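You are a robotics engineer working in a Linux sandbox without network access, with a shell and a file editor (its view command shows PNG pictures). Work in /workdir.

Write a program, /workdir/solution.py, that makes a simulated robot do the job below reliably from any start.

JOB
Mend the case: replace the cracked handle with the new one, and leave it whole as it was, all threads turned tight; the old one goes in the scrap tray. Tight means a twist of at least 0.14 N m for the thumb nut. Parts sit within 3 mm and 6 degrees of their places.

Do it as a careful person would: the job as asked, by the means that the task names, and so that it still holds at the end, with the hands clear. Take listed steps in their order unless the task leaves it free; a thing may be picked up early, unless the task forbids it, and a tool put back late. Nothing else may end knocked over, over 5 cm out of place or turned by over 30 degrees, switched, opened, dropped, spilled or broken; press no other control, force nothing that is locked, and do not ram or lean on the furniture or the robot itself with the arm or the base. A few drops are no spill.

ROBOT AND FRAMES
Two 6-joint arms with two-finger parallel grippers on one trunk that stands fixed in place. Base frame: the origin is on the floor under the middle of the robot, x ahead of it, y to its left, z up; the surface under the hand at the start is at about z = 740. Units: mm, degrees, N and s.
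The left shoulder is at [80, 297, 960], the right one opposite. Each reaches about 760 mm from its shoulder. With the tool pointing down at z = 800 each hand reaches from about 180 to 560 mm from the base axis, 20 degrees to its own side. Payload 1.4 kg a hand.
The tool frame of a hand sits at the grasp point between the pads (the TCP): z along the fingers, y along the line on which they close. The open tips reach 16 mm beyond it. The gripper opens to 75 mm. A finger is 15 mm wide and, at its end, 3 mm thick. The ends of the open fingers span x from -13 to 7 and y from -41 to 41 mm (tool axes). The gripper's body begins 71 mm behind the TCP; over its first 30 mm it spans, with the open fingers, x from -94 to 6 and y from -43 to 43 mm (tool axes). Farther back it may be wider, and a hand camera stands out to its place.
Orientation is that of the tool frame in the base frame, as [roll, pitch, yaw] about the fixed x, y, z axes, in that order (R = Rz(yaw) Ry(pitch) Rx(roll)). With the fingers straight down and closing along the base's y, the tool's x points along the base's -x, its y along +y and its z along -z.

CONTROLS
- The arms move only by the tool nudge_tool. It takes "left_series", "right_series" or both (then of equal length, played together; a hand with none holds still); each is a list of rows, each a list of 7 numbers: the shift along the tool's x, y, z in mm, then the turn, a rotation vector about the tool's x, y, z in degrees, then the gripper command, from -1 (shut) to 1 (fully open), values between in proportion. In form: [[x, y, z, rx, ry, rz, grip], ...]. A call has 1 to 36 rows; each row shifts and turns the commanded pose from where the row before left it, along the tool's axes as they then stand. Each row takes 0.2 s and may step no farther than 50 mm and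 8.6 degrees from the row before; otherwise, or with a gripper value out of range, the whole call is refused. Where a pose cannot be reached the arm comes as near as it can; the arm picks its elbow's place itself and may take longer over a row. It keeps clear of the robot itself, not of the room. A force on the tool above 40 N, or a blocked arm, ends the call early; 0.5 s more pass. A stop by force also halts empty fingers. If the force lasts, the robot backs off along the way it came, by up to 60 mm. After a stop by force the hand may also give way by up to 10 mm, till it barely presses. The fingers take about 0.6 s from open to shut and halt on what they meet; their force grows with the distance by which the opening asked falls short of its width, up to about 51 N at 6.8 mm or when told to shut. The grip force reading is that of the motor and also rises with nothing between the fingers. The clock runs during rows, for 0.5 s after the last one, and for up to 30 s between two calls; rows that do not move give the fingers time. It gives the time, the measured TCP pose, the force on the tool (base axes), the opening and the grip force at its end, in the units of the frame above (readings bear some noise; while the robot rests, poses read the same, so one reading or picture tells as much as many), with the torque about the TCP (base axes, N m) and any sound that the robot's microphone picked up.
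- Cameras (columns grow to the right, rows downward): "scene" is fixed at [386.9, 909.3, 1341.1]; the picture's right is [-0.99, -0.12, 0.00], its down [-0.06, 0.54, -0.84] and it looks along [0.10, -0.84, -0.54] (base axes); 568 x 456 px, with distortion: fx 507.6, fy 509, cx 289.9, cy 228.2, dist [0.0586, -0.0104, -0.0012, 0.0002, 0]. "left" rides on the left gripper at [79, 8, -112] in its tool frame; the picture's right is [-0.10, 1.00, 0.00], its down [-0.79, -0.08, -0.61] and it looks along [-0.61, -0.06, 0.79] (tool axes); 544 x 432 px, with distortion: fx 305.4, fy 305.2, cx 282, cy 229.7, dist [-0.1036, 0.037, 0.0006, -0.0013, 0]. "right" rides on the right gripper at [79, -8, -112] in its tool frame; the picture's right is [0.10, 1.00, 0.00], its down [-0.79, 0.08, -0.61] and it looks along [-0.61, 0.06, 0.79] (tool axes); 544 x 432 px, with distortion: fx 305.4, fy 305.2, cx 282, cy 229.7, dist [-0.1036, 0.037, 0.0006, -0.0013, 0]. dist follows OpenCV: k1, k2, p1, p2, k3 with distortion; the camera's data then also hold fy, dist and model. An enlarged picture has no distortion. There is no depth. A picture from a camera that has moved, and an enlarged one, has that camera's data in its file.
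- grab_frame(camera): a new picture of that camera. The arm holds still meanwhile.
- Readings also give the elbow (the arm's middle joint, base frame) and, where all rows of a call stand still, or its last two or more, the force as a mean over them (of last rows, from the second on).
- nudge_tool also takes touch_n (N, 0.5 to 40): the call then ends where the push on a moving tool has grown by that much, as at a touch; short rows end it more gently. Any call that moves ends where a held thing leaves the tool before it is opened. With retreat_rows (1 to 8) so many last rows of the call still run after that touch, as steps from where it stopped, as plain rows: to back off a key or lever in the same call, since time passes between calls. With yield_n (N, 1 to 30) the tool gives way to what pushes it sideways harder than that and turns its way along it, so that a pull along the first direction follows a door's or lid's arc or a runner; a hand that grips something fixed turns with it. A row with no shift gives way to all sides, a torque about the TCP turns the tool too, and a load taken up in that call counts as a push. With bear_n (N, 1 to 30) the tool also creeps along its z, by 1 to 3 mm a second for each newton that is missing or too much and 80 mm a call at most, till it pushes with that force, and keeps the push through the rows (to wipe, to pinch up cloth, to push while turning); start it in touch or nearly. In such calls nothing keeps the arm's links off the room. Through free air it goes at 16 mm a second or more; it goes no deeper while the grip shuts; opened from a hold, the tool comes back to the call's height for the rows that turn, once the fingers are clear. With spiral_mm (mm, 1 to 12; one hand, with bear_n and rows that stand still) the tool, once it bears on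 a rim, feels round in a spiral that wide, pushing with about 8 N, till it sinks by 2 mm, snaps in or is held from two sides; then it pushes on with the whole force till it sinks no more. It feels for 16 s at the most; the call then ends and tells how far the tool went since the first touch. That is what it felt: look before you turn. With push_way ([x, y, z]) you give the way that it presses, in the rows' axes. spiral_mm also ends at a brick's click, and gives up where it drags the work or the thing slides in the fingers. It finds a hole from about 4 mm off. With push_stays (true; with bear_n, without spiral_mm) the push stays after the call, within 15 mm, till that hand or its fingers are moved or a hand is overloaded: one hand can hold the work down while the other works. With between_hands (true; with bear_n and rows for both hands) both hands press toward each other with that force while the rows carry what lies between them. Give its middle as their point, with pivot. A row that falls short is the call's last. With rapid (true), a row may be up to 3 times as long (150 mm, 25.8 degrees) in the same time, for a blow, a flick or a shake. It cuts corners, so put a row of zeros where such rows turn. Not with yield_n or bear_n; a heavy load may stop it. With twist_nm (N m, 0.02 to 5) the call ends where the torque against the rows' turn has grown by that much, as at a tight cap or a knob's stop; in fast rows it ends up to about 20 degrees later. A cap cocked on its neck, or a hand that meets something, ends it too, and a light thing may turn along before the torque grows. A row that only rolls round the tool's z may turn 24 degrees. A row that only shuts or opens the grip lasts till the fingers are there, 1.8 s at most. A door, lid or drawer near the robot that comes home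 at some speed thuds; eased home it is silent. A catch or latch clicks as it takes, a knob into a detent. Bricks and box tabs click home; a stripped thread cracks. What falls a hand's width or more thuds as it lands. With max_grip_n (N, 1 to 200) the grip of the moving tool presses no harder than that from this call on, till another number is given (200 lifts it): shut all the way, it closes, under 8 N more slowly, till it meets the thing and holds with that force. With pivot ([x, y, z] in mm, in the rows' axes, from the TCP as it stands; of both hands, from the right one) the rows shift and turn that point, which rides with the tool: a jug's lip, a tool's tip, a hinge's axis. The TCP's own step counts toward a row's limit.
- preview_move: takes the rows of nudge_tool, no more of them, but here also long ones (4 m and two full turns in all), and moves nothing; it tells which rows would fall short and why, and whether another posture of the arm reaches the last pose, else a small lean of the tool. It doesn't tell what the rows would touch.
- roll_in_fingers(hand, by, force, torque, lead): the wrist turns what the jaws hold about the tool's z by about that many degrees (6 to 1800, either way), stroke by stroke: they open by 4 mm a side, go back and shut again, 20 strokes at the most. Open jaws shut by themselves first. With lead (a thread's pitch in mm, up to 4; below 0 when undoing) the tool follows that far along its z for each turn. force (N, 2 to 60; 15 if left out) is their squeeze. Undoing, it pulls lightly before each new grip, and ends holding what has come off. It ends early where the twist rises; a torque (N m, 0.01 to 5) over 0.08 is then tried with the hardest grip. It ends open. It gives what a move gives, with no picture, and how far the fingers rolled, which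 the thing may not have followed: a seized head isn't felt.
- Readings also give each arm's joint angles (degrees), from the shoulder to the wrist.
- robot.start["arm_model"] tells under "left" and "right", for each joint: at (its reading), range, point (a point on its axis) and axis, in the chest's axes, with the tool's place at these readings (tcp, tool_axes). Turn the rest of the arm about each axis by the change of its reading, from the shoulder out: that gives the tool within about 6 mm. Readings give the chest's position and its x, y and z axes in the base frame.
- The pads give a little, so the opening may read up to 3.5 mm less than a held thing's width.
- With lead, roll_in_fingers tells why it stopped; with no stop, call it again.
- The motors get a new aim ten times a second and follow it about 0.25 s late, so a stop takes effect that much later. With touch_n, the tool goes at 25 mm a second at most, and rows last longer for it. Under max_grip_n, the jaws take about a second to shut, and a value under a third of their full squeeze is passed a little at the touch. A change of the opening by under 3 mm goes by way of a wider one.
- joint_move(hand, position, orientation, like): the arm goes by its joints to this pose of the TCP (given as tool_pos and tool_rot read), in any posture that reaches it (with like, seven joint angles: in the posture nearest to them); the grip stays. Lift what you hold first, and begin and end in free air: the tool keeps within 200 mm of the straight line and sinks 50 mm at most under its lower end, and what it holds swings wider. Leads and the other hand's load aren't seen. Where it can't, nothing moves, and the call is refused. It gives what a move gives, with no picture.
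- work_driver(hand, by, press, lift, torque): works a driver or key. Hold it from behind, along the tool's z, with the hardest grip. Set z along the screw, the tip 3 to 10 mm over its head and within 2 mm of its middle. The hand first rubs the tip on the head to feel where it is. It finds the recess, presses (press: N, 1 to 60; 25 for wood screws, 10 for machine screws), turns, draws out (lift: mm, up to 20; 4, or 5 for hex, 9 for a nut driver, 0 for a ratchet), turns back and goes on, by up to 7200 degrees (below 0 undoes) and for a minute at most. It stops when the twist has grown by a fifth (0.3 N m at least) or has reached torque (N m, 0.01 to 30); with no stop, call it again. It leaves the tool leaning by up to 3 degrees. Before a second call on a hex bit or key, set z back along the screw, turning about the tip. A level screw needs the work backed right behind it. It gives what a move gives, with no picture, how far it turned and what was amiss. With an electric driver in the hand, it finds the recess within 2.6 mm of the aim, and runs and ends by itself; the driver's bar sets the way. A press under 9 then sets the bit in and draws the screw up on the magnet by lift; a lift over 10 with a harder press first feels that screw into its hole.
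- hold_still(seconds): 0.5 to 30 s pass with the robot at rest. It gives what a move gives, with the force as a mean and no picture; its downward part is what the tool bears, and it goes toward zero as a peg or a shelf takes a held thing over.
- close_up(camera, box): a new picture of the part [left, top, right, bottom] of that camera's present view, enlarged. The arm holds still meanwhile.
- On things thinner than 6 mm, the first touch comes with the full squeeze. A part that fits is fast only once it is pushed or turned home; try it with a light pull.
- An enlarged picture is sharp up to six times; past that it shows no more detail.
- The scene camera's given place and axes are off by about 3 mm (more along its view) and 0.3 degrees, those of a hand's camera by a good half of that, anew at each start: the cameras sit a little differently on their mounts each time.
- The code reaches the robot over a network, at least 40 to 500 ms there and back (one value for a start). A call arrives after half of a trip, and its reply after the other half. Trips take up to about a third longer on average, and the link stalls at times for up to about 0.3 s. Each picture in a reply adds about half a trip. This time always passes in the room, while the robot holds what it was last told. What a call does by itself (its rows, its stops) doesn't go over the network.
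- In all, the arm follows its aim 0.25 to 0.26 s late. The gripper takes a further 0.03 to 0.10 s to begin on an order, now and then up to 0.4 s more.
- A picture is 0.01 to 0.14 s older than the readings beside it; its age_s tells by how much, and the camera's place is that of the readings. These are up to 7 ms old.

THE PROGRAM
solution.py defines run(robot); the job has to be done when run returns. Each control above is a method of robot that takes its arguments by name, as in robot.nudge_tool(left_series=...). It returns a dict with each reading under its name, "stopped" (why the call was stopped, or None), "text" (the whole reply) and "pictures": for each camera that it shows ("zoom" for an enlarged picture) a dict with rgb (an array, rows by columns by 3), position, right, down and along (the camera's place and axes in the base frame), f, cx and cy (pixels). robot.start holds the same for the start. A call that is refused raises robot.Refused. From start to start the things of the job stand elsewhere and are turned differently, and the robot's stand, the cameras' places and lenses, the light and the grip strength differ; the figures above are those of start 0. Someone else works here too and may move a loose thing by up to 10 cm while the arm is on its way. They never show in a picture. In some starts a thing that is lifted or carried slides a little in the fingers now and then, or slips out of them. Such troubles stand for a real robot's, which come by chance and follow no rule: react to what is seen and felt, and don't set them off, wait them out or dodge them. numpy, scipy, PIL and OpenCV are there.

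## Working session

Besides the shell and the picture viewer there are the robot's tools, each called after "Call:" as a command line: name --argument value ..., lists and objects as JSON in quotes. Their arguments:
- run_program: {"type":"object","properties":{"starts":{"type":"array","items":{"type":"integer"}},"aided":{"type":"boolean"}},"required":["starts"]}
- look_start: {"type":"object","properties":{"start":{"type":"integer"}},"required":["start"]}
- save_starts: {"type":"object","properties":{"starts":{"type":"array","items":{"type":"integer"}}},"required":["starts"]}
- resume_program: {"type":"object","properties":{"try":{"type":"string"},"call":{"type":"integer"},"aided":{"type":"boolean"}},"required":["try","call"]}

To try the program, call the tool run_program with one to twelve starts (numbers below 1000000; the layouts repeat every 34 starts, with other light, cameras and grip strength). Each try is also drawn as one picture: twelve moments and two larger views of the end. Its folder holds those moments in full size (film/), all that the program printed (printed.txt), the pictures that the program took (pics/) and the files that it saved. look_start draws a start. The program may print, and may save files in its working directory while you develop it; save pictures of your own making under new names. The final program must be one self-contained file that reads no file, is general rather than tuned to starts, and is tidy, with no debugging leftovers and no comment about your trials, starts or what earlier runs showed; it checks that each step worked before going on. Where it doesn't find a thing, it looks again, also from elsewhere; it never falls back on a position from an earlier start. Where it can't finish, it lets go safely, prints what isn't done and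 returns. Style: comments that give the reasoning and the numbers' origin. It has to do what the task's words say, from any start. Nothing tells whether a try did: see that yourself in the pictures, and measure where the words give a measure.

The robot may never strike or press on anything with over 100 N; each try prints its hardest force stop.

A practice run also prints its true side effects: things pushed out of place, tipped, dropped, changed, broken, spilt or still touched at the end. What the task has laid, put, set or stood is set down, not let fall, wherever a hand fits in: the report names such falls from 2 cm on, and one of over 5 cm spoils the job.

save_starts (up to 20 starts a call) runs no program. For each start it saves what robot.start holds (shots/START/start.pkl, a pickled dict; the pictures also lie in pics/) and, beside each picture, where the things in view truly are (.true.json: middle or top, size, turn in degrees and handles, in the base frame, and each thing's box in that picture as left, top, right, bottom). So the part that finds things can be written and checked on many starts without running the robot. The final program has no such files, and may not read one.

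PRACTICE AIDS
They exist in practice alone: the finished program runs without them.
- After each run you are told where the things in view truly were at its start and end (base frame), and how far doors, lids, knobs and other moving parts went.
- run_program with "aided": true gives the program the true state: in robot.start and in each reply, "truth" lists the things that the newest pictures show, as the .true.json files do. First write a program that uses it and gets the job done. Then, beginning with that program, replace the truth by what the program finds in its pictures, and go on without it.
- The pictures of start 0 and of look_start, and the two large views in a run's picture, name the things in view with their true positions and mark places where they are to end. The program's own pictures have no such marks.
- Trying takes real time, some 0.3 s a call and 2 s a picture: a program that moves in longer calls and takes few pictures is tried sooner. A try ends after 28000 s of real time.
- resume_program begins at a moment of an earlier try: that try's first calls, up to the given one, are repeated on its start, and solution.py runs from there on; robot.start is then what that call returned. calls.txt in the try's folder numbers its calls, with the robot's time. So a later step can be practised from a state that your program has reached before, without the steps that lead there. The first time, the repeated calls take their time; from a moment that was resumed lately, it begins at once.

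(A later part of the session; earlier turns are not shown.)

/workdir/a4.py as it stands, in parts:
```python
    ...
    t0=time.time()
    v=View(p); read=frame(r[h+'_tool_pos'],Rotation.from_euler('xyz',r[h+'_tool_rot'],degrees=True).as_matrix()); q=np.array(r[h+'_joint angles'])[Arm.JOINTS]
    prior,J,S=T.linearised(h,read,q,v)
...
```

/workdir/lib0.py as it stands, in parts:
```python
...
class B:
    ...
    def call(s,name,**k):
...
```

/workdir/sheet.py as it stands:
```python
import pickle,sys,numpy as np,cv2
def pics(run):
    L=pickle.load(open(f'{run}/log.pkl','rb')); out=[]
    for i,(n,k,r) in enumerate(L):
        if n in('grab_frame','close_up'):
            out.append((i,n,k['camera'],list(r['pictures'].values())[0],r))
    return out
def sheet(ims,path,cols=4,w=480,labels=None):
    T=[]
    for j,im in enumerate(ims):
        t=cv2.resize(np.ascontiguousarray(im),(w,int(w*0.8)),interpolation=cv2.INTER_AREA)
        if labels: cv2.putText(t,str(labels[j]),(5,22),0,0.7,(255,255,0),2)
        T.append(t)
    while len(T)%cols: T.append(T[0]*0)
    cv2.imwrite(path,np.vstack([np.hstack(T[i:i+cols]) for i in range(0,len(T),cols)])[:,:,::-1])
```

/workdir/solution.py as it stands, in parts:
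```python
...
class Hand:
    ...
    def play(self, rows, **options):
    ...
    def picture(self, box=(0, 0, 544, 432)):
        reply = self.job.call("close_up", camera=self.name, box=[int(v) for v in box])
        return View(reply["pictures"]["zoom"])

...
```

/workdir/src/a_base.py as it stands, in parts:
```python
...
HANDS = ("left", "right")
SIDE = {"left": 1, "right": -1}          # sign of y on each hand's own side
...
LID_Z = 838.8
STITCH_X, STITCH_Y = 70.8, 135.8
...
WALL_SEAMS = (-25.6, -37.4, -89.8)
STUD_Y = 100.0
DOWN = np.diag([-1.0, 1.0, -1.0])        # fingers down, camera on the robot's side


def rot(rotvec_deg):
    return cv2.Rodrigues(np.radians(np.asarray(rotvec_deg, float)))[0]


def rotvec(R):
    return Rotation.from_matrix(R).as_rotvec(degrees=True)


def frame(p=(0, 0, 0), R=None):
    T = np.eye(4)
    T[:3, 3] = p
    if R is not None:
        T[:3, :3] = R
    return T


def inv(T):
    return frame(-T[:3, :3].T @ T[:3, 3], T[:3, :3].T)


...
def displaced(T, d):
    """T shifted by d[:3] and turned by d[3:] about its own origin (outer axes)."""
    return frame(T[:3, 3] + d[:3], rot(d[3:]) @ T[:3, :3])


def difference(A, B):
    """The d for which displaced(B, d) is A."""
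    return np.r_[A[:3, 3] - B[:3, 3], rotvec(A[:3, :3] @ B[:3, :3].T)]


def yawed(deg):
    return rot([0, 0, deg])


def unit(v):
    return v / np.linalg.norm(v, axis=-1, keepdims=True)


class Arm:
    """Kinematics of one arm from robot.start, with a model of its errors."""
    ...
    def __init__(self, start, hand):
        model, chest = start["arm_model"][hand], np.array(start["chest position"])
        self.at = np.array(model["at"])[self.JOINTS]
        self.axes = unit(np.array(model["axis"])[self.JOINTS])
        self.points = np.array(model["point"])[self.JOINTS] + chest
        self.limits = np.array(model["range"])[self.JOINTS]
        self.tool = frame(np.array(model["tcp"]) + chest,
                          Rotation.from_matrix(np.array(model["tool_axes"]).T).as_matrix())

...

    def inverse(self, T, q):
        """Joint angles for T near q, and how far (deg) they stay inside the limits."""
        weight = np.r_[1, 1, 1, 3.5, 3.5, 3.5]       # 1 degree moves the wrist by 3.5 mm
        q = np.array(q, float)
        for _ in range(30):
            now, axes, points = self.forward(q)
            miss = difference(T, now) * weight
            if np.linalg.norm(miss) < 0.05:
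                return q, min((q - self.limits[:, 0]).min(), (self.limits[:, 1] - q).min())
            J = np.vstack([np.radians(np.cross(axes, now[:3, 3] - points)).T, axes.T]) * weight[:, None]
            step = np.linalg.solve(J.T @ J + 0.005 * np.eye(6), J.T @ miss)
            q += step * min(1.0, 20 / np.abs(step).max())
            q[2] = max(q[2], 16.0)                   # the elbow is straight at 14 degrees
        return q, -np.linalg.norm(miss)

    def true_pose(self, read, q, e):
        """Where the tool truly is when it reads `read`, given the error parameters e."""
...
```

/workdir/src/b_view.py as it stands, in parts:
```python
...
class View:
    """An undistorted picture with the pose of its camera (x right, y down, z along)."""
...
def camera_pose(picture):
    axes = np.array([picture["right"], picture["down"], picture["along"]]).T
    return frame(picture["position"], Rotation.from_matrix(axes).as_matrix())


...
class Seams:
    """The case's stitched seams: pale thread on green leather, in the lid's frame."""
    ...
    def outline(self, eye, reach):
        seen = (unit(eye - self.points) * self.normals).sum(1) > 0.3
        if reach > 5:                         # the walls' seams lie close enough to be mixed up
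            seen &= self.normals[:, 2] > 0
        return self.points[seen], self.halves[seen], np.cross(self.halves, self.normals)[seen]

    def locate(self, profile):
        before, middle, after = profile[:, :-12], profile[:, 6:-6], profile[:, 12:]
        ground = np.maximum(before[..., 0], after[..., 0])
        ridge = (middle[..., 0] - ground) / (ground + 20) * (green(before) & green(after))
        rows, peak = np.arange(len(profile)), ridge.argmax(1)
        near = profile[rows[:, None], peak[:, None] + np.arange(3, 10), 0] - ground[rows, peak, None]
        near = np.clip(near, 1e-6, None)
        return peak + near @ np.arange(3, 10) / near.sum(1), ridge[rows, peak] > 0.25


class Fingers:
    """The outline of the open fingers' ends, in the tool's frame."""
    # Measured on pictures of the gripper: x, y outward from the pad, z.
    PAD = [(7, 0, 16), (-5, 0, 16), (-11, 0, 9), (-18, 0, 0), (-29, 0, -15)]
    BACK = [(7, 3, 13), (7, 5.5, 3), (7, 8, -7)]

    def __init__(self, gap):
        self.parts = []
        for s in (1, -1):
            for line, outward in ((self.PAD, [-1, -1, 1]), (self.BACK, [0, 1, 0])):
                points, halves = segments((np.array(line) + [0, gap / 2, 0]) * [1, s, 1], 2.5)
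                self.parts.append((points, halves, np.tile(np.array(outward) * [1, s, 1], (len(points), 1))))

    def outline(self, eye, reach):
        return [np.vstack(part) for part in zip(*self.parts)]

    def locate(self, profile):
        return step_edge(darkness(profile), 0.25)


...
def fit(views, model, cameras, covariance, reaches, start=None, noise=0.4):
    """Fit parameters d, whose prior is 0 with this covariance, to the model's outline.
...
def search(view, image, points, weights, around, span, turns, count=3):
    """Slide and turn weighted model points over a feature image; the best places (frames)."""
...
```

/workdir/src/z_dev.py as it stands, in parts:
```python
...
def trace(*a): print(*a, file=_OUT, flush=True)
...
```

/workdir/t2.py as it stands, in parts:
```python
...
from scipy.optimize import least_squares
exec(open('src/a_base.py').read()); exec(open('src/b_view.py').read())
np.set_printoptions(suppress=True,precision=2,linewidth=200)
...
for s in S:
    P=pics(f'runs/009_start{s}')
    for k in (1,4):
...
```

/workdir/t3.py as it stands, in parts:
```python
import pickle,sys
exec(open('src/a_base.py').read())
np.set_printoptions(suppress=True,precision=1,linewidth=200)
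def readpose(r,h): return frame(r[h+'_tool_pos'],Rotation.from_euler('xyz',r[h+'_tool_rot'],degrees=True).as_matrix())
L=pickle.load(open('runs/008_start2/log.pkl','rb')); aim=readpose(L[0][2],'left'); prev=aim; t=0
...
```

```bash
cd /workdir && python - <<'E'
s=open('src/b_view.py').read()
s=s.replace('''    PAD = [(7, 0, 16), (-5, 0, 16), (-11, 0, 9), (-18, 0, 0), (-29, 0, -15)]
    BACK = [(7, 3, 13), (7, 5.5, 3), (7, 8, -7)]

    def __init__(self, gap):''','''    PAD = [(7, 0, 16), (-4.6, 0, 16), (-11.1, 0, 9), (-18.6, 0, 0), (-28.1, 0, -15)]
    BACK = [(6.8, 2.6, 13), (6.8, 6.1, -7)]

    def __init__(self):''').replace("[0, gap / 2, 0]","[0, OPEN / 2, 0]")
s=s.replace('''    def locate(self, profile):
        before, middle''','''    def candidates(self, view, around, span):
        """Where the lid's rectangle of seams may lie, from the thread seen in the picture."""
        ground = cv2.medianBlur(view.rgb.astype(np.uint8), 7).astype(np.float32)
        leather = (ground[..., 1] > 1.2 * ground[..., 0]) & (ground[..., 1] > 1.08 * ground[..., 2])
        thread = leather & (view.rgb[..., 0] - ground[..., 0] > 0.4 * (ground[..., 0] + 20))
        image = np.minimum(cv2.GaussianBlur(thread.astype(np.float32), (0, 0), 2.5), 0.1)
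        points = self.points[self.normals[:, 2] > 0]
        return search(view, image, points, np.ones(len(points)), around, span, np.arange(-30, 31, 3), 5)

    def locate(self, profile):
        before, middle''')
open('src/b_view.py','w').write(s)
s=open('src/a_base.py').read()
s=s.replace("STUD_Y = 100.0\n","STUD_Y = 100.0\nOPEN = 75.0\n")
open('src/a_base.py','w').write(s)
E
cat > src/c_hand.py <<'E'


# ---------------------------------------------------------------- where the hands are

class Tracker:
    """Kalman filter for the case's place (x, y, yaw) and both arms' error parameters.

    The arms' readings are off by millimetres and degrees, but every picture of the
    case's seams tells where the camera truly is.  All that follows is relative to the
    case, so an error common to the case and both arms does no harm.
    """
    PLAY_SD = np.r_[0.7, 0.7, 0.7, 0.25, 0.25, 0.25]     # what the error model leaves over
    SEAMS = Seams()

    def __init__(self, start):
        self.arms = {hand: Arm(start, hand) for hand in HANDS}
        n = len(Arm.ERROR_SD)
        self.part = {"left": slice(3, 3 + n), "right": slice(3 + n, 3 + 2 * n)}
        self.x = np.r_[450.0, 50, 0, np.zeros(2 * n)]     # the middle of the workspace
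        self.P = np.diag(np.r_[0, 0, 0, Arm.ERROR_SD, Arm.ERROR_SD] ** 2)
        self.play = {hand: np.zeros(6) for hand in HANDS}
        self.found = False

    def case(self, x=None):
        x = self.x if x is None else x
        return frame([x[0], x[1], LID_Z], yawed(x[2]))

    def loosen(self, mm, degrees):
        self.P[:3, :3] += np.diag([mm ** 2, mm ** 2, degrees ** 2])

    def tool(self, hand, read, q):
        return displaced(self.arms[hand].true_pose(read, q, self.x[self.part[hand]]), self.play[hand])

    def expect(self, hand):
        """The camera's expected pose in the case's frame, its Jacobian and its covariance."""
        read, q, part = hand.read, hand.q, self.part[hand.name]

        def camera(x, play):
            return inv(self.case(x)) @ displaced(hand.arm.true_pose(read, q, x[part]), play) @ hand.mount

        still, steps = np.zeros(6), 0.01 * np.eye(len(self.x))
        prior, J = camera(self.x, still), np.zeros((6, len(self.x)))
        for i in np.r_[0:3, part]:
            J[:, i] = difference(camera(self.x + steps[i], still), prior) / 0.01
        G = np.stack([difference(camera(self.x, 0.01 * step), prior) / 0.01 for step in np.eye(6)], 1)
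        return prior, J, J @ self.P @ J.T + G * self.PLAY_SD ** 2 @ G.T

    def measure(self, hand, view, reaches, place=None):
        """Fit the seams, from the expected place of the case or from the one given."""
        prior, J, S = self.expect(hand)
        start = None if place is None else difference(inv(place) @ view.pose, prior)
        d, after, found = fit([view], self.SEAMS, lambda d: [displaced(prior, d)], S, reaches, start)
        # Only seams that run both ways fix the place; they count on the lid alone.
        lid = found[found[:, 2] == 0]
        long_ones = (np.abs(lid[:, 0]) == STITCH_X).sum()
        sound = min(long_ones, len(lid) - long_ones) >= 3 and len(lid) >= 16
        plausible = d @ np.linalg.solve(S, d) < 40
        return len(found) * (sound and plausible), (prior, J, S, d, after)

    def absorb(self, hand, view, prior, J, S, d, after):
        gain = self.P @ J.T @ np.linalg.inv(S)
        self.x = self.x + gain @ d
        self.P = self.P - gain @ (S - after) @ gain.T
        view.pose = self.case() @ displaced(prior, d)
        modelled = hand.arm.true_pose(hand.read, hand.q, self.x[self.part[hand.name]])
        self.play[hand.name] = difference(view.pose @ inv(hand.mount), modelled)
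        self.found = True

    def follow(self, hand, view):
        """Take in a picture in which the case is about where it is expected."""
        count, result = self.measure(hand, view, (10, 4, 2))
        if count:
            self.absorb(hand, view, *result)
        return count

    def find(self, hand, view):
        """Search a picture for the case: at a hand's first look, or after it was moved."""
        x, P, best = self.x, self.P, (0,)
        for place in self.SEAMS.candidates(view, self.case(), 160):
            for moved in (False, True)[not self.found:]:
                self.x, self.P = x.copy(), P.copy()
                if moved:
                    self.x[:3] = *place[:2, 3], rotvec(place[:3, :3])[2]
                    self.loosen(60, 15)
                count, result = self.measure(hand, view, (12, 6, 3, 2), place)
                if count > 1.1 * best[0]:
                    best = count, result, self.x, self.P
        self.x, self.P = x, P
        if best[0] < 35:
            return 0
        self.x, self.P = best[2:]
        self.absorb(hand, view, *best[1])
        return best[0]
E
cat > t4.py <<'E'
from sheet import *
import time,json
for f in ('a_base','b_view','c_hand'): exec(open(f'src/{f}.py').read())
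np.set_printoptions(suppress=True,precision=1,linewidth=200)
def readpose(r,h): return frame(r[h+'_tool_pos'],Rotation.from_euler('xyz',r[h+'_tool_rot'],degrees=True).as_matrix())
class H: pass
for s in [0,1,3,7,8,9,12,14,15,24,28,30]:
    run=f'runs/009_start{s}'; st=pickle.load(open(run+'/log.pkl','rb'))[0][2]; P=pics(run); T=Tracker(st); mount={}
    for k in (1,4):
        i,n,h,p,r=P[k]; m=inv(readpose(r,h))@camera_pose(p); v=View(p,m)
        d,C,f=fit([v],Fingers(),lambda d:[displaced(m,np.r_[d,0,0,0])],np.eye(3)*6,(20,8,3),noise=0.8); mount[h]=displaced(m,np.r_[d,0,0,0])
    out=[]
    for k in (0,2,3):
        i,n,h,p,r=P[k]; a=H(); a.name=h; a.read=readpose(r,h); a.q=np.array(r[h+'_joint angles'])[Arm.JOINTS]; a.arm=T.arms[h]; a.mount=mount[h]
        v=View(p,T.tool(h,a.read,a.q)@a.mount); t=time.time()
        c=T.follow(a,v) if k==2 else 0
        c2=c or T.find(a,v)
        out.append(f'{c}/{c2} {T.x[:3]} {difference(T.tool(h,a.read,a.q),a.read)} {time.time()-t:.1f}s')
    tr=[t['centre'] for t in json.load(open(f'shots/{s}/pics/000_scene.true.json'))['things'] if t['name']=='case']
    print(s,tr,' | '.join(out))
E
python t4.py
```

```text
0 [[513.0, 150.0, 796.0]] 0/86 [518.9 138.4  -3.1] [ 1.3 -1.5 -1.5 -0.3 -0.1  0.3] 0.7s | 76/76 [512.3 149.   -0. ] [-3.2 -2.1 -0.5 -0.2 -0.1  3.2] 0.0s | 0/69 [513.2 149.5   0.1] [ 0.9 -3.4 -1.3 -1.9 -0.9  0.3] 0.8s
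1 [[413.0, 150.0, 796.0]] 0/66 [415.6 151.8   0.2] [-0.4  3.5 -2.5  1.4  0.  -0.3] 1.2s | 56/56 [410.7 150.5   0.3] [-6.1  0.2 -0.   0.2  0.3 -0.4] 0.0s | 0/45 [412.6 154.1   0.9] [-3.1  2.1 -4.7  1.   1.1 -1.1] 0.7s
3 [[463.0, 0.0, 796.0]] 0/81 [448.1  -7.5  -1.6] [-10.6   8.2  -5.4   2.8   3.1  -1.5] 0.6s | 61/61 [447.5  -0.9  -0.1] [-18.2   0.3  -2.1  -0.1   4.   -0. ] 0.0s | 0/85 [460.6   8.2   1.5] [-8.3 14.2  1.3  3.3 -0.5  1.5] 0.7s
7 [[414.0, -50.0, 796.0]] 0/70 [423.6 -46.6  -0.4] [ 6.1 -3.   2.5 -0.9 -1.9  0.7] 0.7s | 59/59 [424.9 -49.4   0.1] [ 8.6 -0.5  1.  -0.  -2.4  0.9] 0.0s | 0/90 [417.7 -53.2  -1. ] [ 1.6 -5.6 -4.  -0.7  1.8  0.4] 1.0s
8 [[464.0, -50.0, 796.0]] 0/67 [459.7 -53.5  -1.3] [-2.  -1.7 -2.8 -0.5  0.9  0.2] 0.7s | 55/55 [464.1 -54.   -0.2] [-0.2 -4.1 -0.1 -1.   0.2  1.6] 0.0s | 0/76 [457.5 -56.7  -1.1] [ -3.4 -17.6  -7.9  -5.3   2.    2.2] 0.7s
9 [[413.0, 50.0, 796.0]] 0/82 [423.4  56.8   2. ] [ 4.7  0.3  0.2  0.3 -1.4  0.3] 0.6s | 51/51 [420.6  51.4   0.1] [ 4.7  0.9  1.2  0.5 -1.7 -1.8] 0.0s | 0/68 [419.1  50.3  -0.2] [ 2.3  1.2 -1.3  0.5  0.1 -1.4] 0.8s
12 [[513.0, 50.0, 796.0]] 0/69 [508.1  56.7   1.3] [-5.5  9.8 -3.8  3.7  1.  -1.4] 0.9s | 54/54 [504.4  56.3   0.5] [-12.3   5.6  -2.    1.5   2.5  -2.4] 0.0s | 0/71 [505.6  55.5   0.6] [ 4.4  3.4 -3.1 -1.1 -2.   1.3] 0.8s
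14 [[513.0, 100.0, 796.0]] 0/83 [517.7 107.9   0.6] [ 2.1  3.2 -0.2  1.1 -0.8 -0.1] 0.6s | 61/61 [517.  106.8   1.2] [ 0.6  2.3 -0.1  0.9 -0.4  0.4] 0.0s | 0/69 [517.5 109.8   1.6] [ -5.  -11.6  -3.4  -2.6   1.6  -2.4] 0.7s
15 [[413.0, 0.0, 796.0]] 0/79 [414.7   2.1   0.3] [-3.2  1.  -3.1  0.4  1.2 -0.2] 0.6s | 71/71 [413.   -2.7  -0.1] [-2.  -4.  -0.8 -0.8  0.4 -0.5] 0.0s | 0/61 [418.    0.4   0.5] [ 1.2  2.8  0.3 -0.3 -1.9  1.6] 0.8s
24 [[414.0, -50.0, 796.0]] 0/68 [415.3 -48.9   0.3] [-1.8  2.1 -1.7  0.7  0.6 -0.3] 0.7s | 62/62 [413.5 -50.3   0.1] [-3.1 -0.6 -0.2 -0.1  0.6 -0.5] 0.0s | 0/82 [408.2 -52.8  -0.5] [ -3.9 -13.3  -5.2  -3.2   2.6   0.4] 0.7s
28 [[463.0, 150.0, 796.0]] 0/100 [469.2 145.3  -2. ] [ 2.5  1.  -1.4  0.6 -0.6  0. ] 0.6s | 62/62 [464.7 150.7   0.4] [-1.6  1.4 -0.2  0.6  0.3  2.6] 0.0s | 0/75 [465.8 151.2   0.5] [ 2.4  1.1 -1.7 -0.7 -1.2  0.4] 0.7s
30 [[413.0, -50.0, 796.0]] 0/64 [427.1 -50.7  -0.7] [ 9.  -8.5  2.6 -2.2 -2.7  1.4] 0.7s | 55/55 [429.8 -50.2   0.4] [12.4 -1.   1.4 -0.2 -3.   2.6] 0.0s | 0/65 [410.4 -36.8  -0.1] [-9.   3.2 -8.3  0.9  3.6 -0.2] 0.8s
```

```bash
cd /workdir && cat > src/d_hand.py <<'E'


class Trouble(Exception):
    """A step could not be done; the text says which."""


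class Hand:
    """One arm, moved in true coordinates as the tracker knows them."""

    def __init__(self, job, name):
        self.job, self.tracker, self.name, self.side = job, job.tracker, name, SIDE[name]
        self.arm = self.tracker.arms[name]
        self.opening = OPEN
        self.aim = self.read                  # the commanded pose, as the arm would read it
        self.mount = inv(self.read) @ camera_pose(job.readings["pictures"][name])
        self.ready = False                    # has it seen the case and its own fingers?

    def reading(self, what):
        return self.job.readings[f"{self.name}_{what}"]

    @property
    def read(self):
        turn = Rotation.from_euler("xyz", self.reading("tool_rot"), degrees=True)
        return frame(self.reading("tool_pos"), turn.as_matrix())

    @property
    def q(self):
        return np.array(self.reading("joint angles"))[Arm.JOINTS]

    @property
    def pose(self):
        return self.tracker.tool(self.name, self.read, self.q)

    @property
    def gap(self):
        return self.reading("finger_gap")

    def to_read(self, target):
        """What the arm has to read for the tool to be truly at target, and its margin there."""
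        read, q = displaced(target, difference(self.read, self.pose)), self.arm.guess(target)
        for _ in range(3):
            q, margin = self.arm.inverse(read, q)
            if margin < -30:
                break
            read = displaced(read, difference(target, self.tracker.tool(self.name, read, q)))
        return read, margin

    def margin(self, *targets):
        return min(self.to_read(target)[1] for target in targets)

    def row(self, step=np.zeros(6)):
        return [*map(float, step), 2 * self.opening / OPEN - 1]

    def rows(self, reads, mm, degrees):
        """Rows that lead the command through these poses in steps of at most this size."""
        rows, now = [], self.aim
        for goal in reads:
            d = difference(goal, now)
            count = int(max(np.linalg.norm(d[:3]) / mm, np.linalg.norm(d[3:]) / degrees)) + 1
            for _ in range(count):
                rows.append(self.row((d.reshape(2, 3) / count @ now[:3, :3]).ravel()))
                now = displaced(now, d / count)
        return rows

    def play(self, rows, **options):
        """Run rows; True if all of them ran."""
        for first in range(0, len(rows), 36):
            reply = self.job.call("nudge_tool", **{f"{self.name}_series": rows[first:first + 36]}, **options)
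            if reply["stopped"] or "out of reach" in reply["text"]:
                self.aim = self.read          # the command now starts from where the arm got to
                return False
            for row in rows[first:first + 36]:
                self.aim = self.aim @ frame(row[:3], rot(row[3:6]))
        return True

    def move(self, *targets, mm=30, degrees=8, **options):
        return self.play(self.rows([self.to_read(target)[0] for target in targets], mm, degrees), **options)

    def fly(self, *targets, **options):
        """A move through free air, whose end also tells how far the arm rests off its command."""
        done = self.move(*targets, **options)
        self.aim = displaced(self.aim, 0.5 * difference(self.read, self.aim))
        return done

    def land(self, target, mm=(1.2, 1.2, 1.2), tries=6):
        """Nudge the tool, against the joints' friction, till it rests at the target."""
        for _ in range(tries):
            miss = difference(target, self.pose)
            if (np.abs(miss[:3]) < mm).all():
                return True
            self.play(self.rows([displaced(self.aim, 0.7 * miss)], 10, 4))
        return False

    def shift(self, vector, mm=10, **options):
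        return self.play(self.rows([displaced(self.aim, np.r_[vector, 0, 0, 0])], mm, 4), **options)

    def grip(self, opening, **options):
        self.opening = opening
        self.play([self.row()], **options)
        return self.gap

    def picture(self, box=(0, 0, 544, 432)):
        reply = self.job.call("close_up", camera=self.name, box=[int(v) for v in box])
        return View(reply["pictures"]["zoom"], self.pose @ self.mount)

    def calibrate(self):
        """Find the camera's place on the gripper, up to 4 mm off, from the open fingers' outline."""
        view = self.picture((150, 130, 410, 338))
        d, _, found = fit([view], Fingers(), lambda d: [displaced(self.mount, np.r_[d, 0, 0, 0])],
                          np.eye(3) * 6, (20, 8, 3), noise=0.8)
        if min((found[:, 1] > 0).sum(), (found[:, 1] < 0).sum()) < 14:
            return False
        self.mount = displaced(self.mount, np.r_[d, 0, 0, 0])
        return True

    def look(self):
        """Take a picture and learn from the case's seams; the view, and whether they were seen."""
        view = self.picture()
        view.seams = (self.ready and self.tracker.follow(self, view)) or self.tracker.find(self, view)
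        return view
E
python - <<'E'
s=open('/workdir/src/a_base.py').read()
s=s.replace('''    def inverse(self, T, q):''','''    def guess(self, T):
        """Rough joint angles for a pose with the fingers more or less down."""
        x, y = T[:2, 3] - self.points[0, :2]
        swing, heading = np.degrees([np.arctan2(y, x), np.arctan2(-T[0, 1], T[1, 1])])
        return np.array([-swing, 35, 85, 55, 90, (-swing + heading + 180) % 360 - 180])

    def inverse(self, T, q):''')
s=s.replace('''        self.limits = np.array(model["range"])[self.JOINTS]
''','''        self.limits = np.array(model["range"], float)[self.JOINTS]
        self.limits[2, 0] = 22.0              # the elbow is straight, and weak, at 14 degrees
''').replace("q[2] = max(q[2], 16.0)                   # the elbow is straight at 14 degrees","q[2] = max(q[2], 16.0)")
open('/workdir/src/a_base.py','w').write(s)
E
cat > t1.py <<'E'
import pickle,time
exec(open('src/a_base.py').read())
np.set_printoptions(suppress=True,precision=1,linewidth=200)
st=pickle.load(open('shots/0/start.pkl','rb'))
for h,y in (('left',100),('right',-100)):
  a=Arm(st,h)
  for yaw in (-90,0,90):
    T=frame([450,y,860],yawed(yaw)@rot([0,-10,0])@DOWN); print(h,yaw,a.guess(T),a.inverse(T,a.at))
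E
python t1.py
```

```text
left -90 [ 27.2  35.   85.   55.   90.  -62.8] (array([ 28.8,  40.9,  75.5,  58.8,  81.2, -60.8]), np.float64(29.181134559670127))
left 0 [27.2 35.  85.  55.  90.  27.2] (array([26.3, 41.1, 75.2, 54.7, 94.4, 26. ]), np.float64(33.30104571054496))
left 90 [ 27.2  35.   85.   55.   90.  117.2] (array([ 25.5,  40.5,  76. ,  67.8,  99. , 115.8]), np.float64(2.197142806946246))
right -90 [ -27.1   35.    85.    55.    90.  -117.1] (array([ 25.4,  40.5,  76. ,  67.8,  99. , 115.8]), np.float64(2.232385333694893))
right 0 [-27.1  35.   85.   55.   90.  -27.1] (array([26.3, 41.1, 75.2, 54.7, 94.4, 26. ]), np.float64(33.29816133370414))
right 90 [-27.1  35.   85.   55.   90.   62.9] (array([ 28.8,  40.8,  75.5,  58.8,  81.2, -60.8]), np.float64(29.193304581010572))
```

```bash
cd /workdir && python - <<'E'
s=open('/workdir/src/a_base.py').read()
s=s.replace("        return np.array([-swing, 35, 85, 55, 90, (-swing + heading + 180) % 360 - 180])",
"        sense = np.sign(self.axes[0, 2])      # the arms are mirror images\n        return np.array([sense * swing, 35, 85, 55, 90, sense * ((swing - heading + 180) % 360 - 180)])")
open('/workdir/src/a_base.py','w').write(s)
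E
python t1.py
cat > src/e_job.py <<'E'


# ---------------------------------------------------------------- the job

def leaning(yaw, tilt):
    """Fingers down, facing `yaw`, then tipped forward about the line on which they close."""
    return yawed(yaw) @ rot([0, -tilt, 0]) @ DOWN


def nut_grip(yaw, tilt):
    """The tool's pose for holding a nut, seen from the middle of the nut's underside."""
    # The nut's axis runs through the fingertips' edge (z 16), 5 mm from its lower corner,
    # and that corner stays 2 mm above the nut's underside.
    return frame([0, 0, 2 + 5 * np.sin(np.radians(tilt))], leaning(yaw, tilt)) @ frame([-2, 0, -16])


class Job:
    def __init__(self, robot):
        self.robot, self.readings = robot, dict(robot.start)
        self.tracker = Tracker(robot.start)
        self.left, self.right = Hand(self, "left"), Hand(self, "right")

    def call(self, control, **arguments):
        reply = getattr(self.robot, control)(**arguments)
        self.readings.update(reply)
        return reply

    def on_case(self, x, y, z):
        return self.tracker.case() @ frame([x, y, z])

    def other(self, hand):
        return self.right if hand is self.left else self.left

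    def park(self, hand):
        """Raise a hand straight up and take it to its own side, clear of the other one."""
        rest, pose = frame([260, 300 * hand.side, 1000], DOWN), hand.pose
        if np.linalg.norm(pose[:3, 3] - rest[:3, 3]) > 30:
            hand.fly(*self.way_up(hand), rest, mm=45)

    def way_up(self, hand):
        """A pose above the hand from which it can travel: fingertips above the case's handle."""
        pose, height = hand.pose, LID_Z + 85
        if pose[2, 3] > height - 5:
            return []
        inward = unit(np.r_[hand.arm.points[0, :2] - pose[:2, 3], 0])
        first = displaced(pose, np.r_[0, 0, min(20, height - pose[2, 3]), 0, 0, 0])
        for back in range(0, 61, 15):
            high = displaced(pose, np.r_[inward[:2] * back, height - pose[2, 3], 0, 0, 0])
            if hand.margin(high) > 0:
                break
        return [first, high]

    def survey(self, hand):
        """Let a hand find the case and its own fingers, from as many places as it takes."""
        self.park(self.other(hand))
        seen = measured = False
        for x, y, z, tilt in ((335, 70, 1050, 20), (380, 0, 1020, 15), (350, 200, 1050, 20), (270, 50, 1030, 10)):
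            hand.fly(frame([x, y * hand.side, z], leaning(0, tilt)), mm=45)
            measured = measured or hand.calibrate()
            seen = hand.look().seams if measured else False
            if seen:
                hand.ready = True
                return
        raise Trouble(f"the {hand.name} hand's camera did not find the case")

    def plan_strokes(self, side):
        """The hand, the tilt and the span of yaw that give the longest strokes on a nut."""
        best = (-np.inf,)
        for hand in (self.left, self.right):
            x, y = self.on_case(0, side * STUD_Y, 0)[:2, 3] - hand.arm.points[0, :2]
            ahead = np.degrees(np.arctan2(y, x)) - self.tracker.x[2]
            for tilt in (10, 15, 20, 25, 30):
                ends = []
                for sense in (-1, 1):
                    turn = 0
                    while turn < 100 and hand.margin(*[self.on_case(0, side * STUD_Y, z) @ nut_grip(ahead + sense * (turn + 10), tilt)
                                                       for z in (FOOT, FOOT + 20)]) > 6:
                        turn += 10
                    ends.append(ahead + sense * turn)
                merit = ends[1] - ends[0] - 2 * tilt
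                if merit > best[0]:
                    best = merit, hand, tilt, ends
        if best[3][1] - best[3][0] < 50:
            raise Trouble("a nut is out of reach")
        return best[1:]
E
sed -i 's/^OPEN = 75.0/OPEN = 75.0\nFOOT = 7.2/' src/a_base.py
cat > mk.sh <<'E'
cat src/a_base.py src/b_view.py src/c_hand.py src/d_hand.py src/e_job.py exp.py src/z_dev.py > solution.py
E
cat > exp.py <<'E'

def tr(j,names=('nut','case')): return [(t['name'][:2],t['centre'],t['yaw'],t['tilt']) for t in j.readings.get('truth',[]) if any(n in t['name'] for n in names) and 'centre' in t]
def run(robot):
    j=Job(robot); L,R=j.left,j.right; T=j.tracker
    j.survey(L)
    side=-1
    h,tilt,ends=j.plan_strokes(side); trace('plan',h.name,tilt,ends)
    if h is R: j.survey(R)
    nut=lambda z,yaw: j.on_case(0,side*STUD_Y,FOOT+z)@nut_grip(yaw,tilt)
    def where(yaw): return difference(h.pose,nut(0,yaw))
    mid=np.mean(ends); h.opening=34
    h.fly(nut(50,mid)); trace('look',h.look().seams,where(mid))
    h.fly(nut(25,mid)); trace('look',h.look().seams,where(mid))
    h.fly(nut(0,mid),mm=8); trace('look',h.look().seams,where(mid)); h.land(nut(0,mid))
    h.picture((220,120,340,240))
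    for force in (8,12,16,22,30,40,200):
        h.grip(0,max_grip_n=force); trace('look',h.look().seams,where(mid),tr(j))
        j.call('hold_still',seconds=0.5)
        for k in range(1,9):
            h.move(nut(0,mid-4*k),degrees=2.1)
        j.call('hold_still',seconds=0.5)
        trace('look',force,h.look().seams,where(mid),tr(j))
        h.grip(34); h.move(nut(0,mid),degrees=6); h.look(); h.land(nut(0,mid))
    h.move(nut(40,mid))
E
sh mk.sh
```

```text
left -90 [ 27.2  35.   85.   55.   90.  -62.8] (array([ 28.8,  40.9,  75.5,  58.8,  81.2, -60.8]), np.float64(29.181134559670127))
left 0 [27.2 35.  85.  55.  90.  27.2] (array([26.3, 41.1, 75.2, 54.7, 94.4, 26. ]), np.float64(33.30104571054496))
left 90 [ 27.2  35.   85.   55.   90.  117.2] (array([ 25.5,  40.5,  76. ,  67.8,  99. , 115.8]), np.float64(2.197142806946246))
right -90 [ 27.1  35.   85.   55.   90.  117.1] (array([ 25.4,  40.5,  76. ,  67.8,  99. , 115.8]), np.float64(2.232385333694893))
right 0 [27.1 35.  85.  55.  90.  27.1] (array([26.3, 41.1, 75.2, 54.7, 94.4, 26. ]), np.float64(33.29816133370414))
right 90 [ 27.1  35.   85.   55.   90.  -62.9] (array([ 28.8,  40.8,  75.5,  58.8,  81.2, -60.8]), np.float64(29.193304581010572))
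```

Call:
run_program --starts '[2,0,14,8]' --aided true

```text
start 2: the program ran to its end; ended at 142 s after 144 calls; force stops 0; side effects: none; picture: runs/010_start2/film.png
truly, at the start (base frame, mm): handle middle [432.0, 291.0, 765.0], turned 4.0 degrees; thumb nut middle [415.0, 100.0, 853.0], turned -90.0 degrees; thumb nut middle [415.0, -100.0, 853.0], turned -90.0 degrees; cracked handle middle [415.0, 0.0, 865.0], turned -90.0 degrees; scrap tray top [365.0, -245.0, 744.0], turned -90.0 degrees; scrap tray middle [365.0, -245.0, 755.0], turned -90.0 degrees; case middle [413.0, 0.0, 796.0], turned -90.0 degrees; leather ring middle [305.0, -440.0, 746.0], turned -90.0 degrees; leather ring middle [385.0, -440.0, 746.0], turned -90.0 degrees; steel washer middle [465.0, -432.0, 744.0], turned -90.0 degrees; leaflet middle [676.0, -93.0, 873.0], turned -104.0 degrees; rubber end cap middle [290.0, -525.0, 759.0], turned -90.0 degrees; leather ring middle [370.0, -515.0, 746.0], turned -90.0 degrees; plug stand middle [290.0, -525.0, 748.0], turned -90.0 degrees
truly, at the end (base frame, mm): handle middle [432.0, 291.0, 765.0], turned 4.0 degrees; thumb nut middle [415.0, 100.0, 853.0], turned -90.0 degrees; thumb nut middle [415.0, -100.0, 853.0], turned -116.0 degrees; cracked handle middle [415.0, 0.0, 865.0], turned -90.0 degrees; scrap tray top [365.0, -245.0, 744.0], turned -90.0 degrees; case middle [413.0, 0.0, 796.0], turned -90.0 degrees; scrap tray middle [365.0, -245.0, 755.0], turned -90.0 degrees; leaflet middle [676.0, -93.0, 873.0], turned -104.0 degrees; leather ring middle [385.0, -440.0, 746.0], turned -90.0 degrees; leather ring middle [305.0, -440.0, 746.0], turned -90.0 degrees; maul head middle [460.0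, -515.0, 770.0], turned -90.0 degrees; leather ring middle [370.0, -515.0, 746.0], turned -90.0 degrees

start 0: the program ran to its end; ended at 133 s after 137 calls; force stops 0; side effects: none; picture: runs/010_start0/film.png
truly, at the start (base frame, mm): handle middle [548.0, 412.0, 765.0], turned 152.0 degrees; thumb nut middle [515.0, 250.0, 853.0], turned -90.0 degrees; thumb nut middle [515.0, 50.0, 853.0], turned -90.0 degrees; cracked handle middle [515.0, 150.0, 865.0], turned -90.0 degrees; scrap tray top [465.0, -95.0, 744.0], turned -90.0 degrees; case middle [513.0, 150.0, 796.0], turned -90.0 degrees; scrap tray middle [465.0, -95.0, 755.0], turned -90.0 degrees; leather ring middle [405.0, -290.0, 746.0], turned -90.0 degrees; leather ring middle [485.0, -290.0, 746.0], turned -90.0 degrees; rubber end cap middle [390.0, -375.0, 759.0], turned -90.0 degrees; plug stand middle [390.0, -375.0, 748.0], turned -90.0 degrees
truly, at the end (base frame, mm): handle middle [548.0, 412.0, 765.0], turned 152.0 degrees; thumb nut middle [515.0, 250.0, 853.0], turned -90.0 degrees; thumb nut middle [515.0, 50.0, 853.0], turned -115.0 degrees; cracked handle middle [515.0, 150.0, 865.0], turned -90.0 degrees; scrap tray top [465.0, -95.0, 744.0], turned -90.0 degrees; case middle [514.0, 150.0, 796.0], turned -90.0 degrees; scrap tray middle [465.0, -95.0, 755.0], turned -90.0 degrees; leaflet middle [768.0, 74.0, 873.0], turned -101.0 degrees; rubber end cap middle [390.0, -375.0, 759.0], turned -90.0 degrees; leather ring middle [405.0, -290.0, 746.0], turned -90.0 degrees; plug stand middle [390.0, -375.0, 748.0], turned -90.0 degrees; leather ring middle [470.0, -365.0, 746.0], turned -90.0 degrees; leather ring middle [485.0, -290.0, 746.0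], turned -90.0 degrees; steel washer middle [565.0, -282.0, 744.0], turned -90.0 degrees; maul core middle [515.0, -510.0, 850.0], turned -90.0 degrees; maul head middle [560.0, -365.0, 770.0], turned -90.0 degrees

start 14: the program ran to its end; ended at 165 s after 166 calls; force stops 0; side effects: none; picture: runs/010_start14/film.png
truly, at the start (base frame, mm): handle middle [517.0, 345.0, 765.0], turned 139.0 degrees; thumb nut middle [515.0, 200.0, 853.0], turned -90.0 degrees; thumb nut middle [515.0, 0.0, 853.0], turned -90.0 degrees; cracked handle middle [515.0, 100.0, 865.0], turned -90.0 degrees; scrap tray top [465.0, -145.0, 744.0], turned -90.0 degrees; scrap tray middle [465.0, -145.0, 755.0], turned -90.0 degrees; case middle [513.0, 100.0, 796.0], turned -90.0 degrees; leather ring middle [405.0, -340.0, 746.0], turned -90.0 degrees; leather ring middle [485.0, -340.0, 746.0], turned -90.0 degrees
truly, at the end (base frame, mm): handle middle [517.0, 345.0, 765.0], turned 139.0 degrees; thumb nut middle [515.0, 200.0, 853.0], turned -90.0 degrees; thumb nut middle [515.0, 0.0, 853.0], turned -115.0 degrees; cracked handle middle [515.0, 100.0, 865.0], turned -90.0 degrees; scrap tray top [465.0, -145.0, 744.0], turned -90.0 degrees; case middle [513.0, 100.0, 796.0], turned -90.0 degrees; scrap tray middle [465.0, -145.0, 755.0], turned -90.0 degrees; leather ring middle [405.0, -340.0, 746.0], turned -90.0 degrees; rubber end cap middle [390.0, -425.0, 759.0], turned -90.0 degrees; plug stand middle [390.0, -425.0, 748.0], turned -90.0 degrees; leaflet middle [779.0, 161.0, 873.0], turned -85.0 degrees; leather ring middle [485.0, -340.0, 746.0], turned -90.0 degrees; leather ring middle [470.0, -415.0, 746.0], turned -90.0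 degrees; steel washer middle [565.0, -332.0, 744.0], turned -90.0 degrees; maul head middle [560.0, -415.0, 770.0], turned -90.0 degrees; maul core middle [515.0, -560.0, 850.0], turned -90.0 degrees

start 8: the program ran to its end; ended at 171 s after 152 calls; force stops 0; side effects: none; picture: runs/010_start8/film.png
truly, at the start (base frame, mm): handle middle [452.0, 229.0, 765.0], turned -164.0 degrees; thumb nut middle [465.0, 50.0, 853.0], turned -90.0 degrees; thumb nut middle [465.0, -150.0, 853.0], turned -90.0 degrees; cracked handle middle [465.0, -50.0, 865.0], turned -90.0 degrees; scrap tray top [415.0, -295.0, 744.0], turned -90.0 degrees; case middle [464.0, -50.0, 796.0], turned -90.0 degrees; scrap tray middle [415.0, -295.0, 755.0], turned -90.0 degrees; leather ring middle [355.0, -490.0, 746.0], turned -90.0 degrees; leather ring middle [435.0, -490.0, 746.0], turned -90.0 degrees
truly, at the end (base frame, mm): handle middle [452.0, 229.0, 765.0], turned -164.0 degrees; thumb nut middle [465.0, 50.0, 853.0], turned -90.0 degrees; thumb nut middle [465.0, -150.0, 853.0], turned -114.0 degrees; cracked handle middle [465.0, -50.0, 865.0], turned -90.0 degrees; scrap tray top [415.0, -295.0, 744.0], turned -90.0 degrees; case middle [463.0, -50.0, 796.0], turned -90.0 degrees; scrap tray middle [415.0, -295.0, 755.0], turned -90.0 degrees; leaflet middle [737.0, -132.0, 873.0], turned -91.0 degrees; steel washer middle [515.0, -482.0, 744.0], turned -90.0 degrees; leather ring middle [435.0, -490.0, 746.0], turned -90.0 degrees; leather ring middle [355.0, -490.0, 746.0], turned -90.0 degrees; maul head middle [510.0, -565.0, 770.0], turned -90.0 degrees; leather ring middle [420.0, -565.0, 746.0], turned -90.0 degrees
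```

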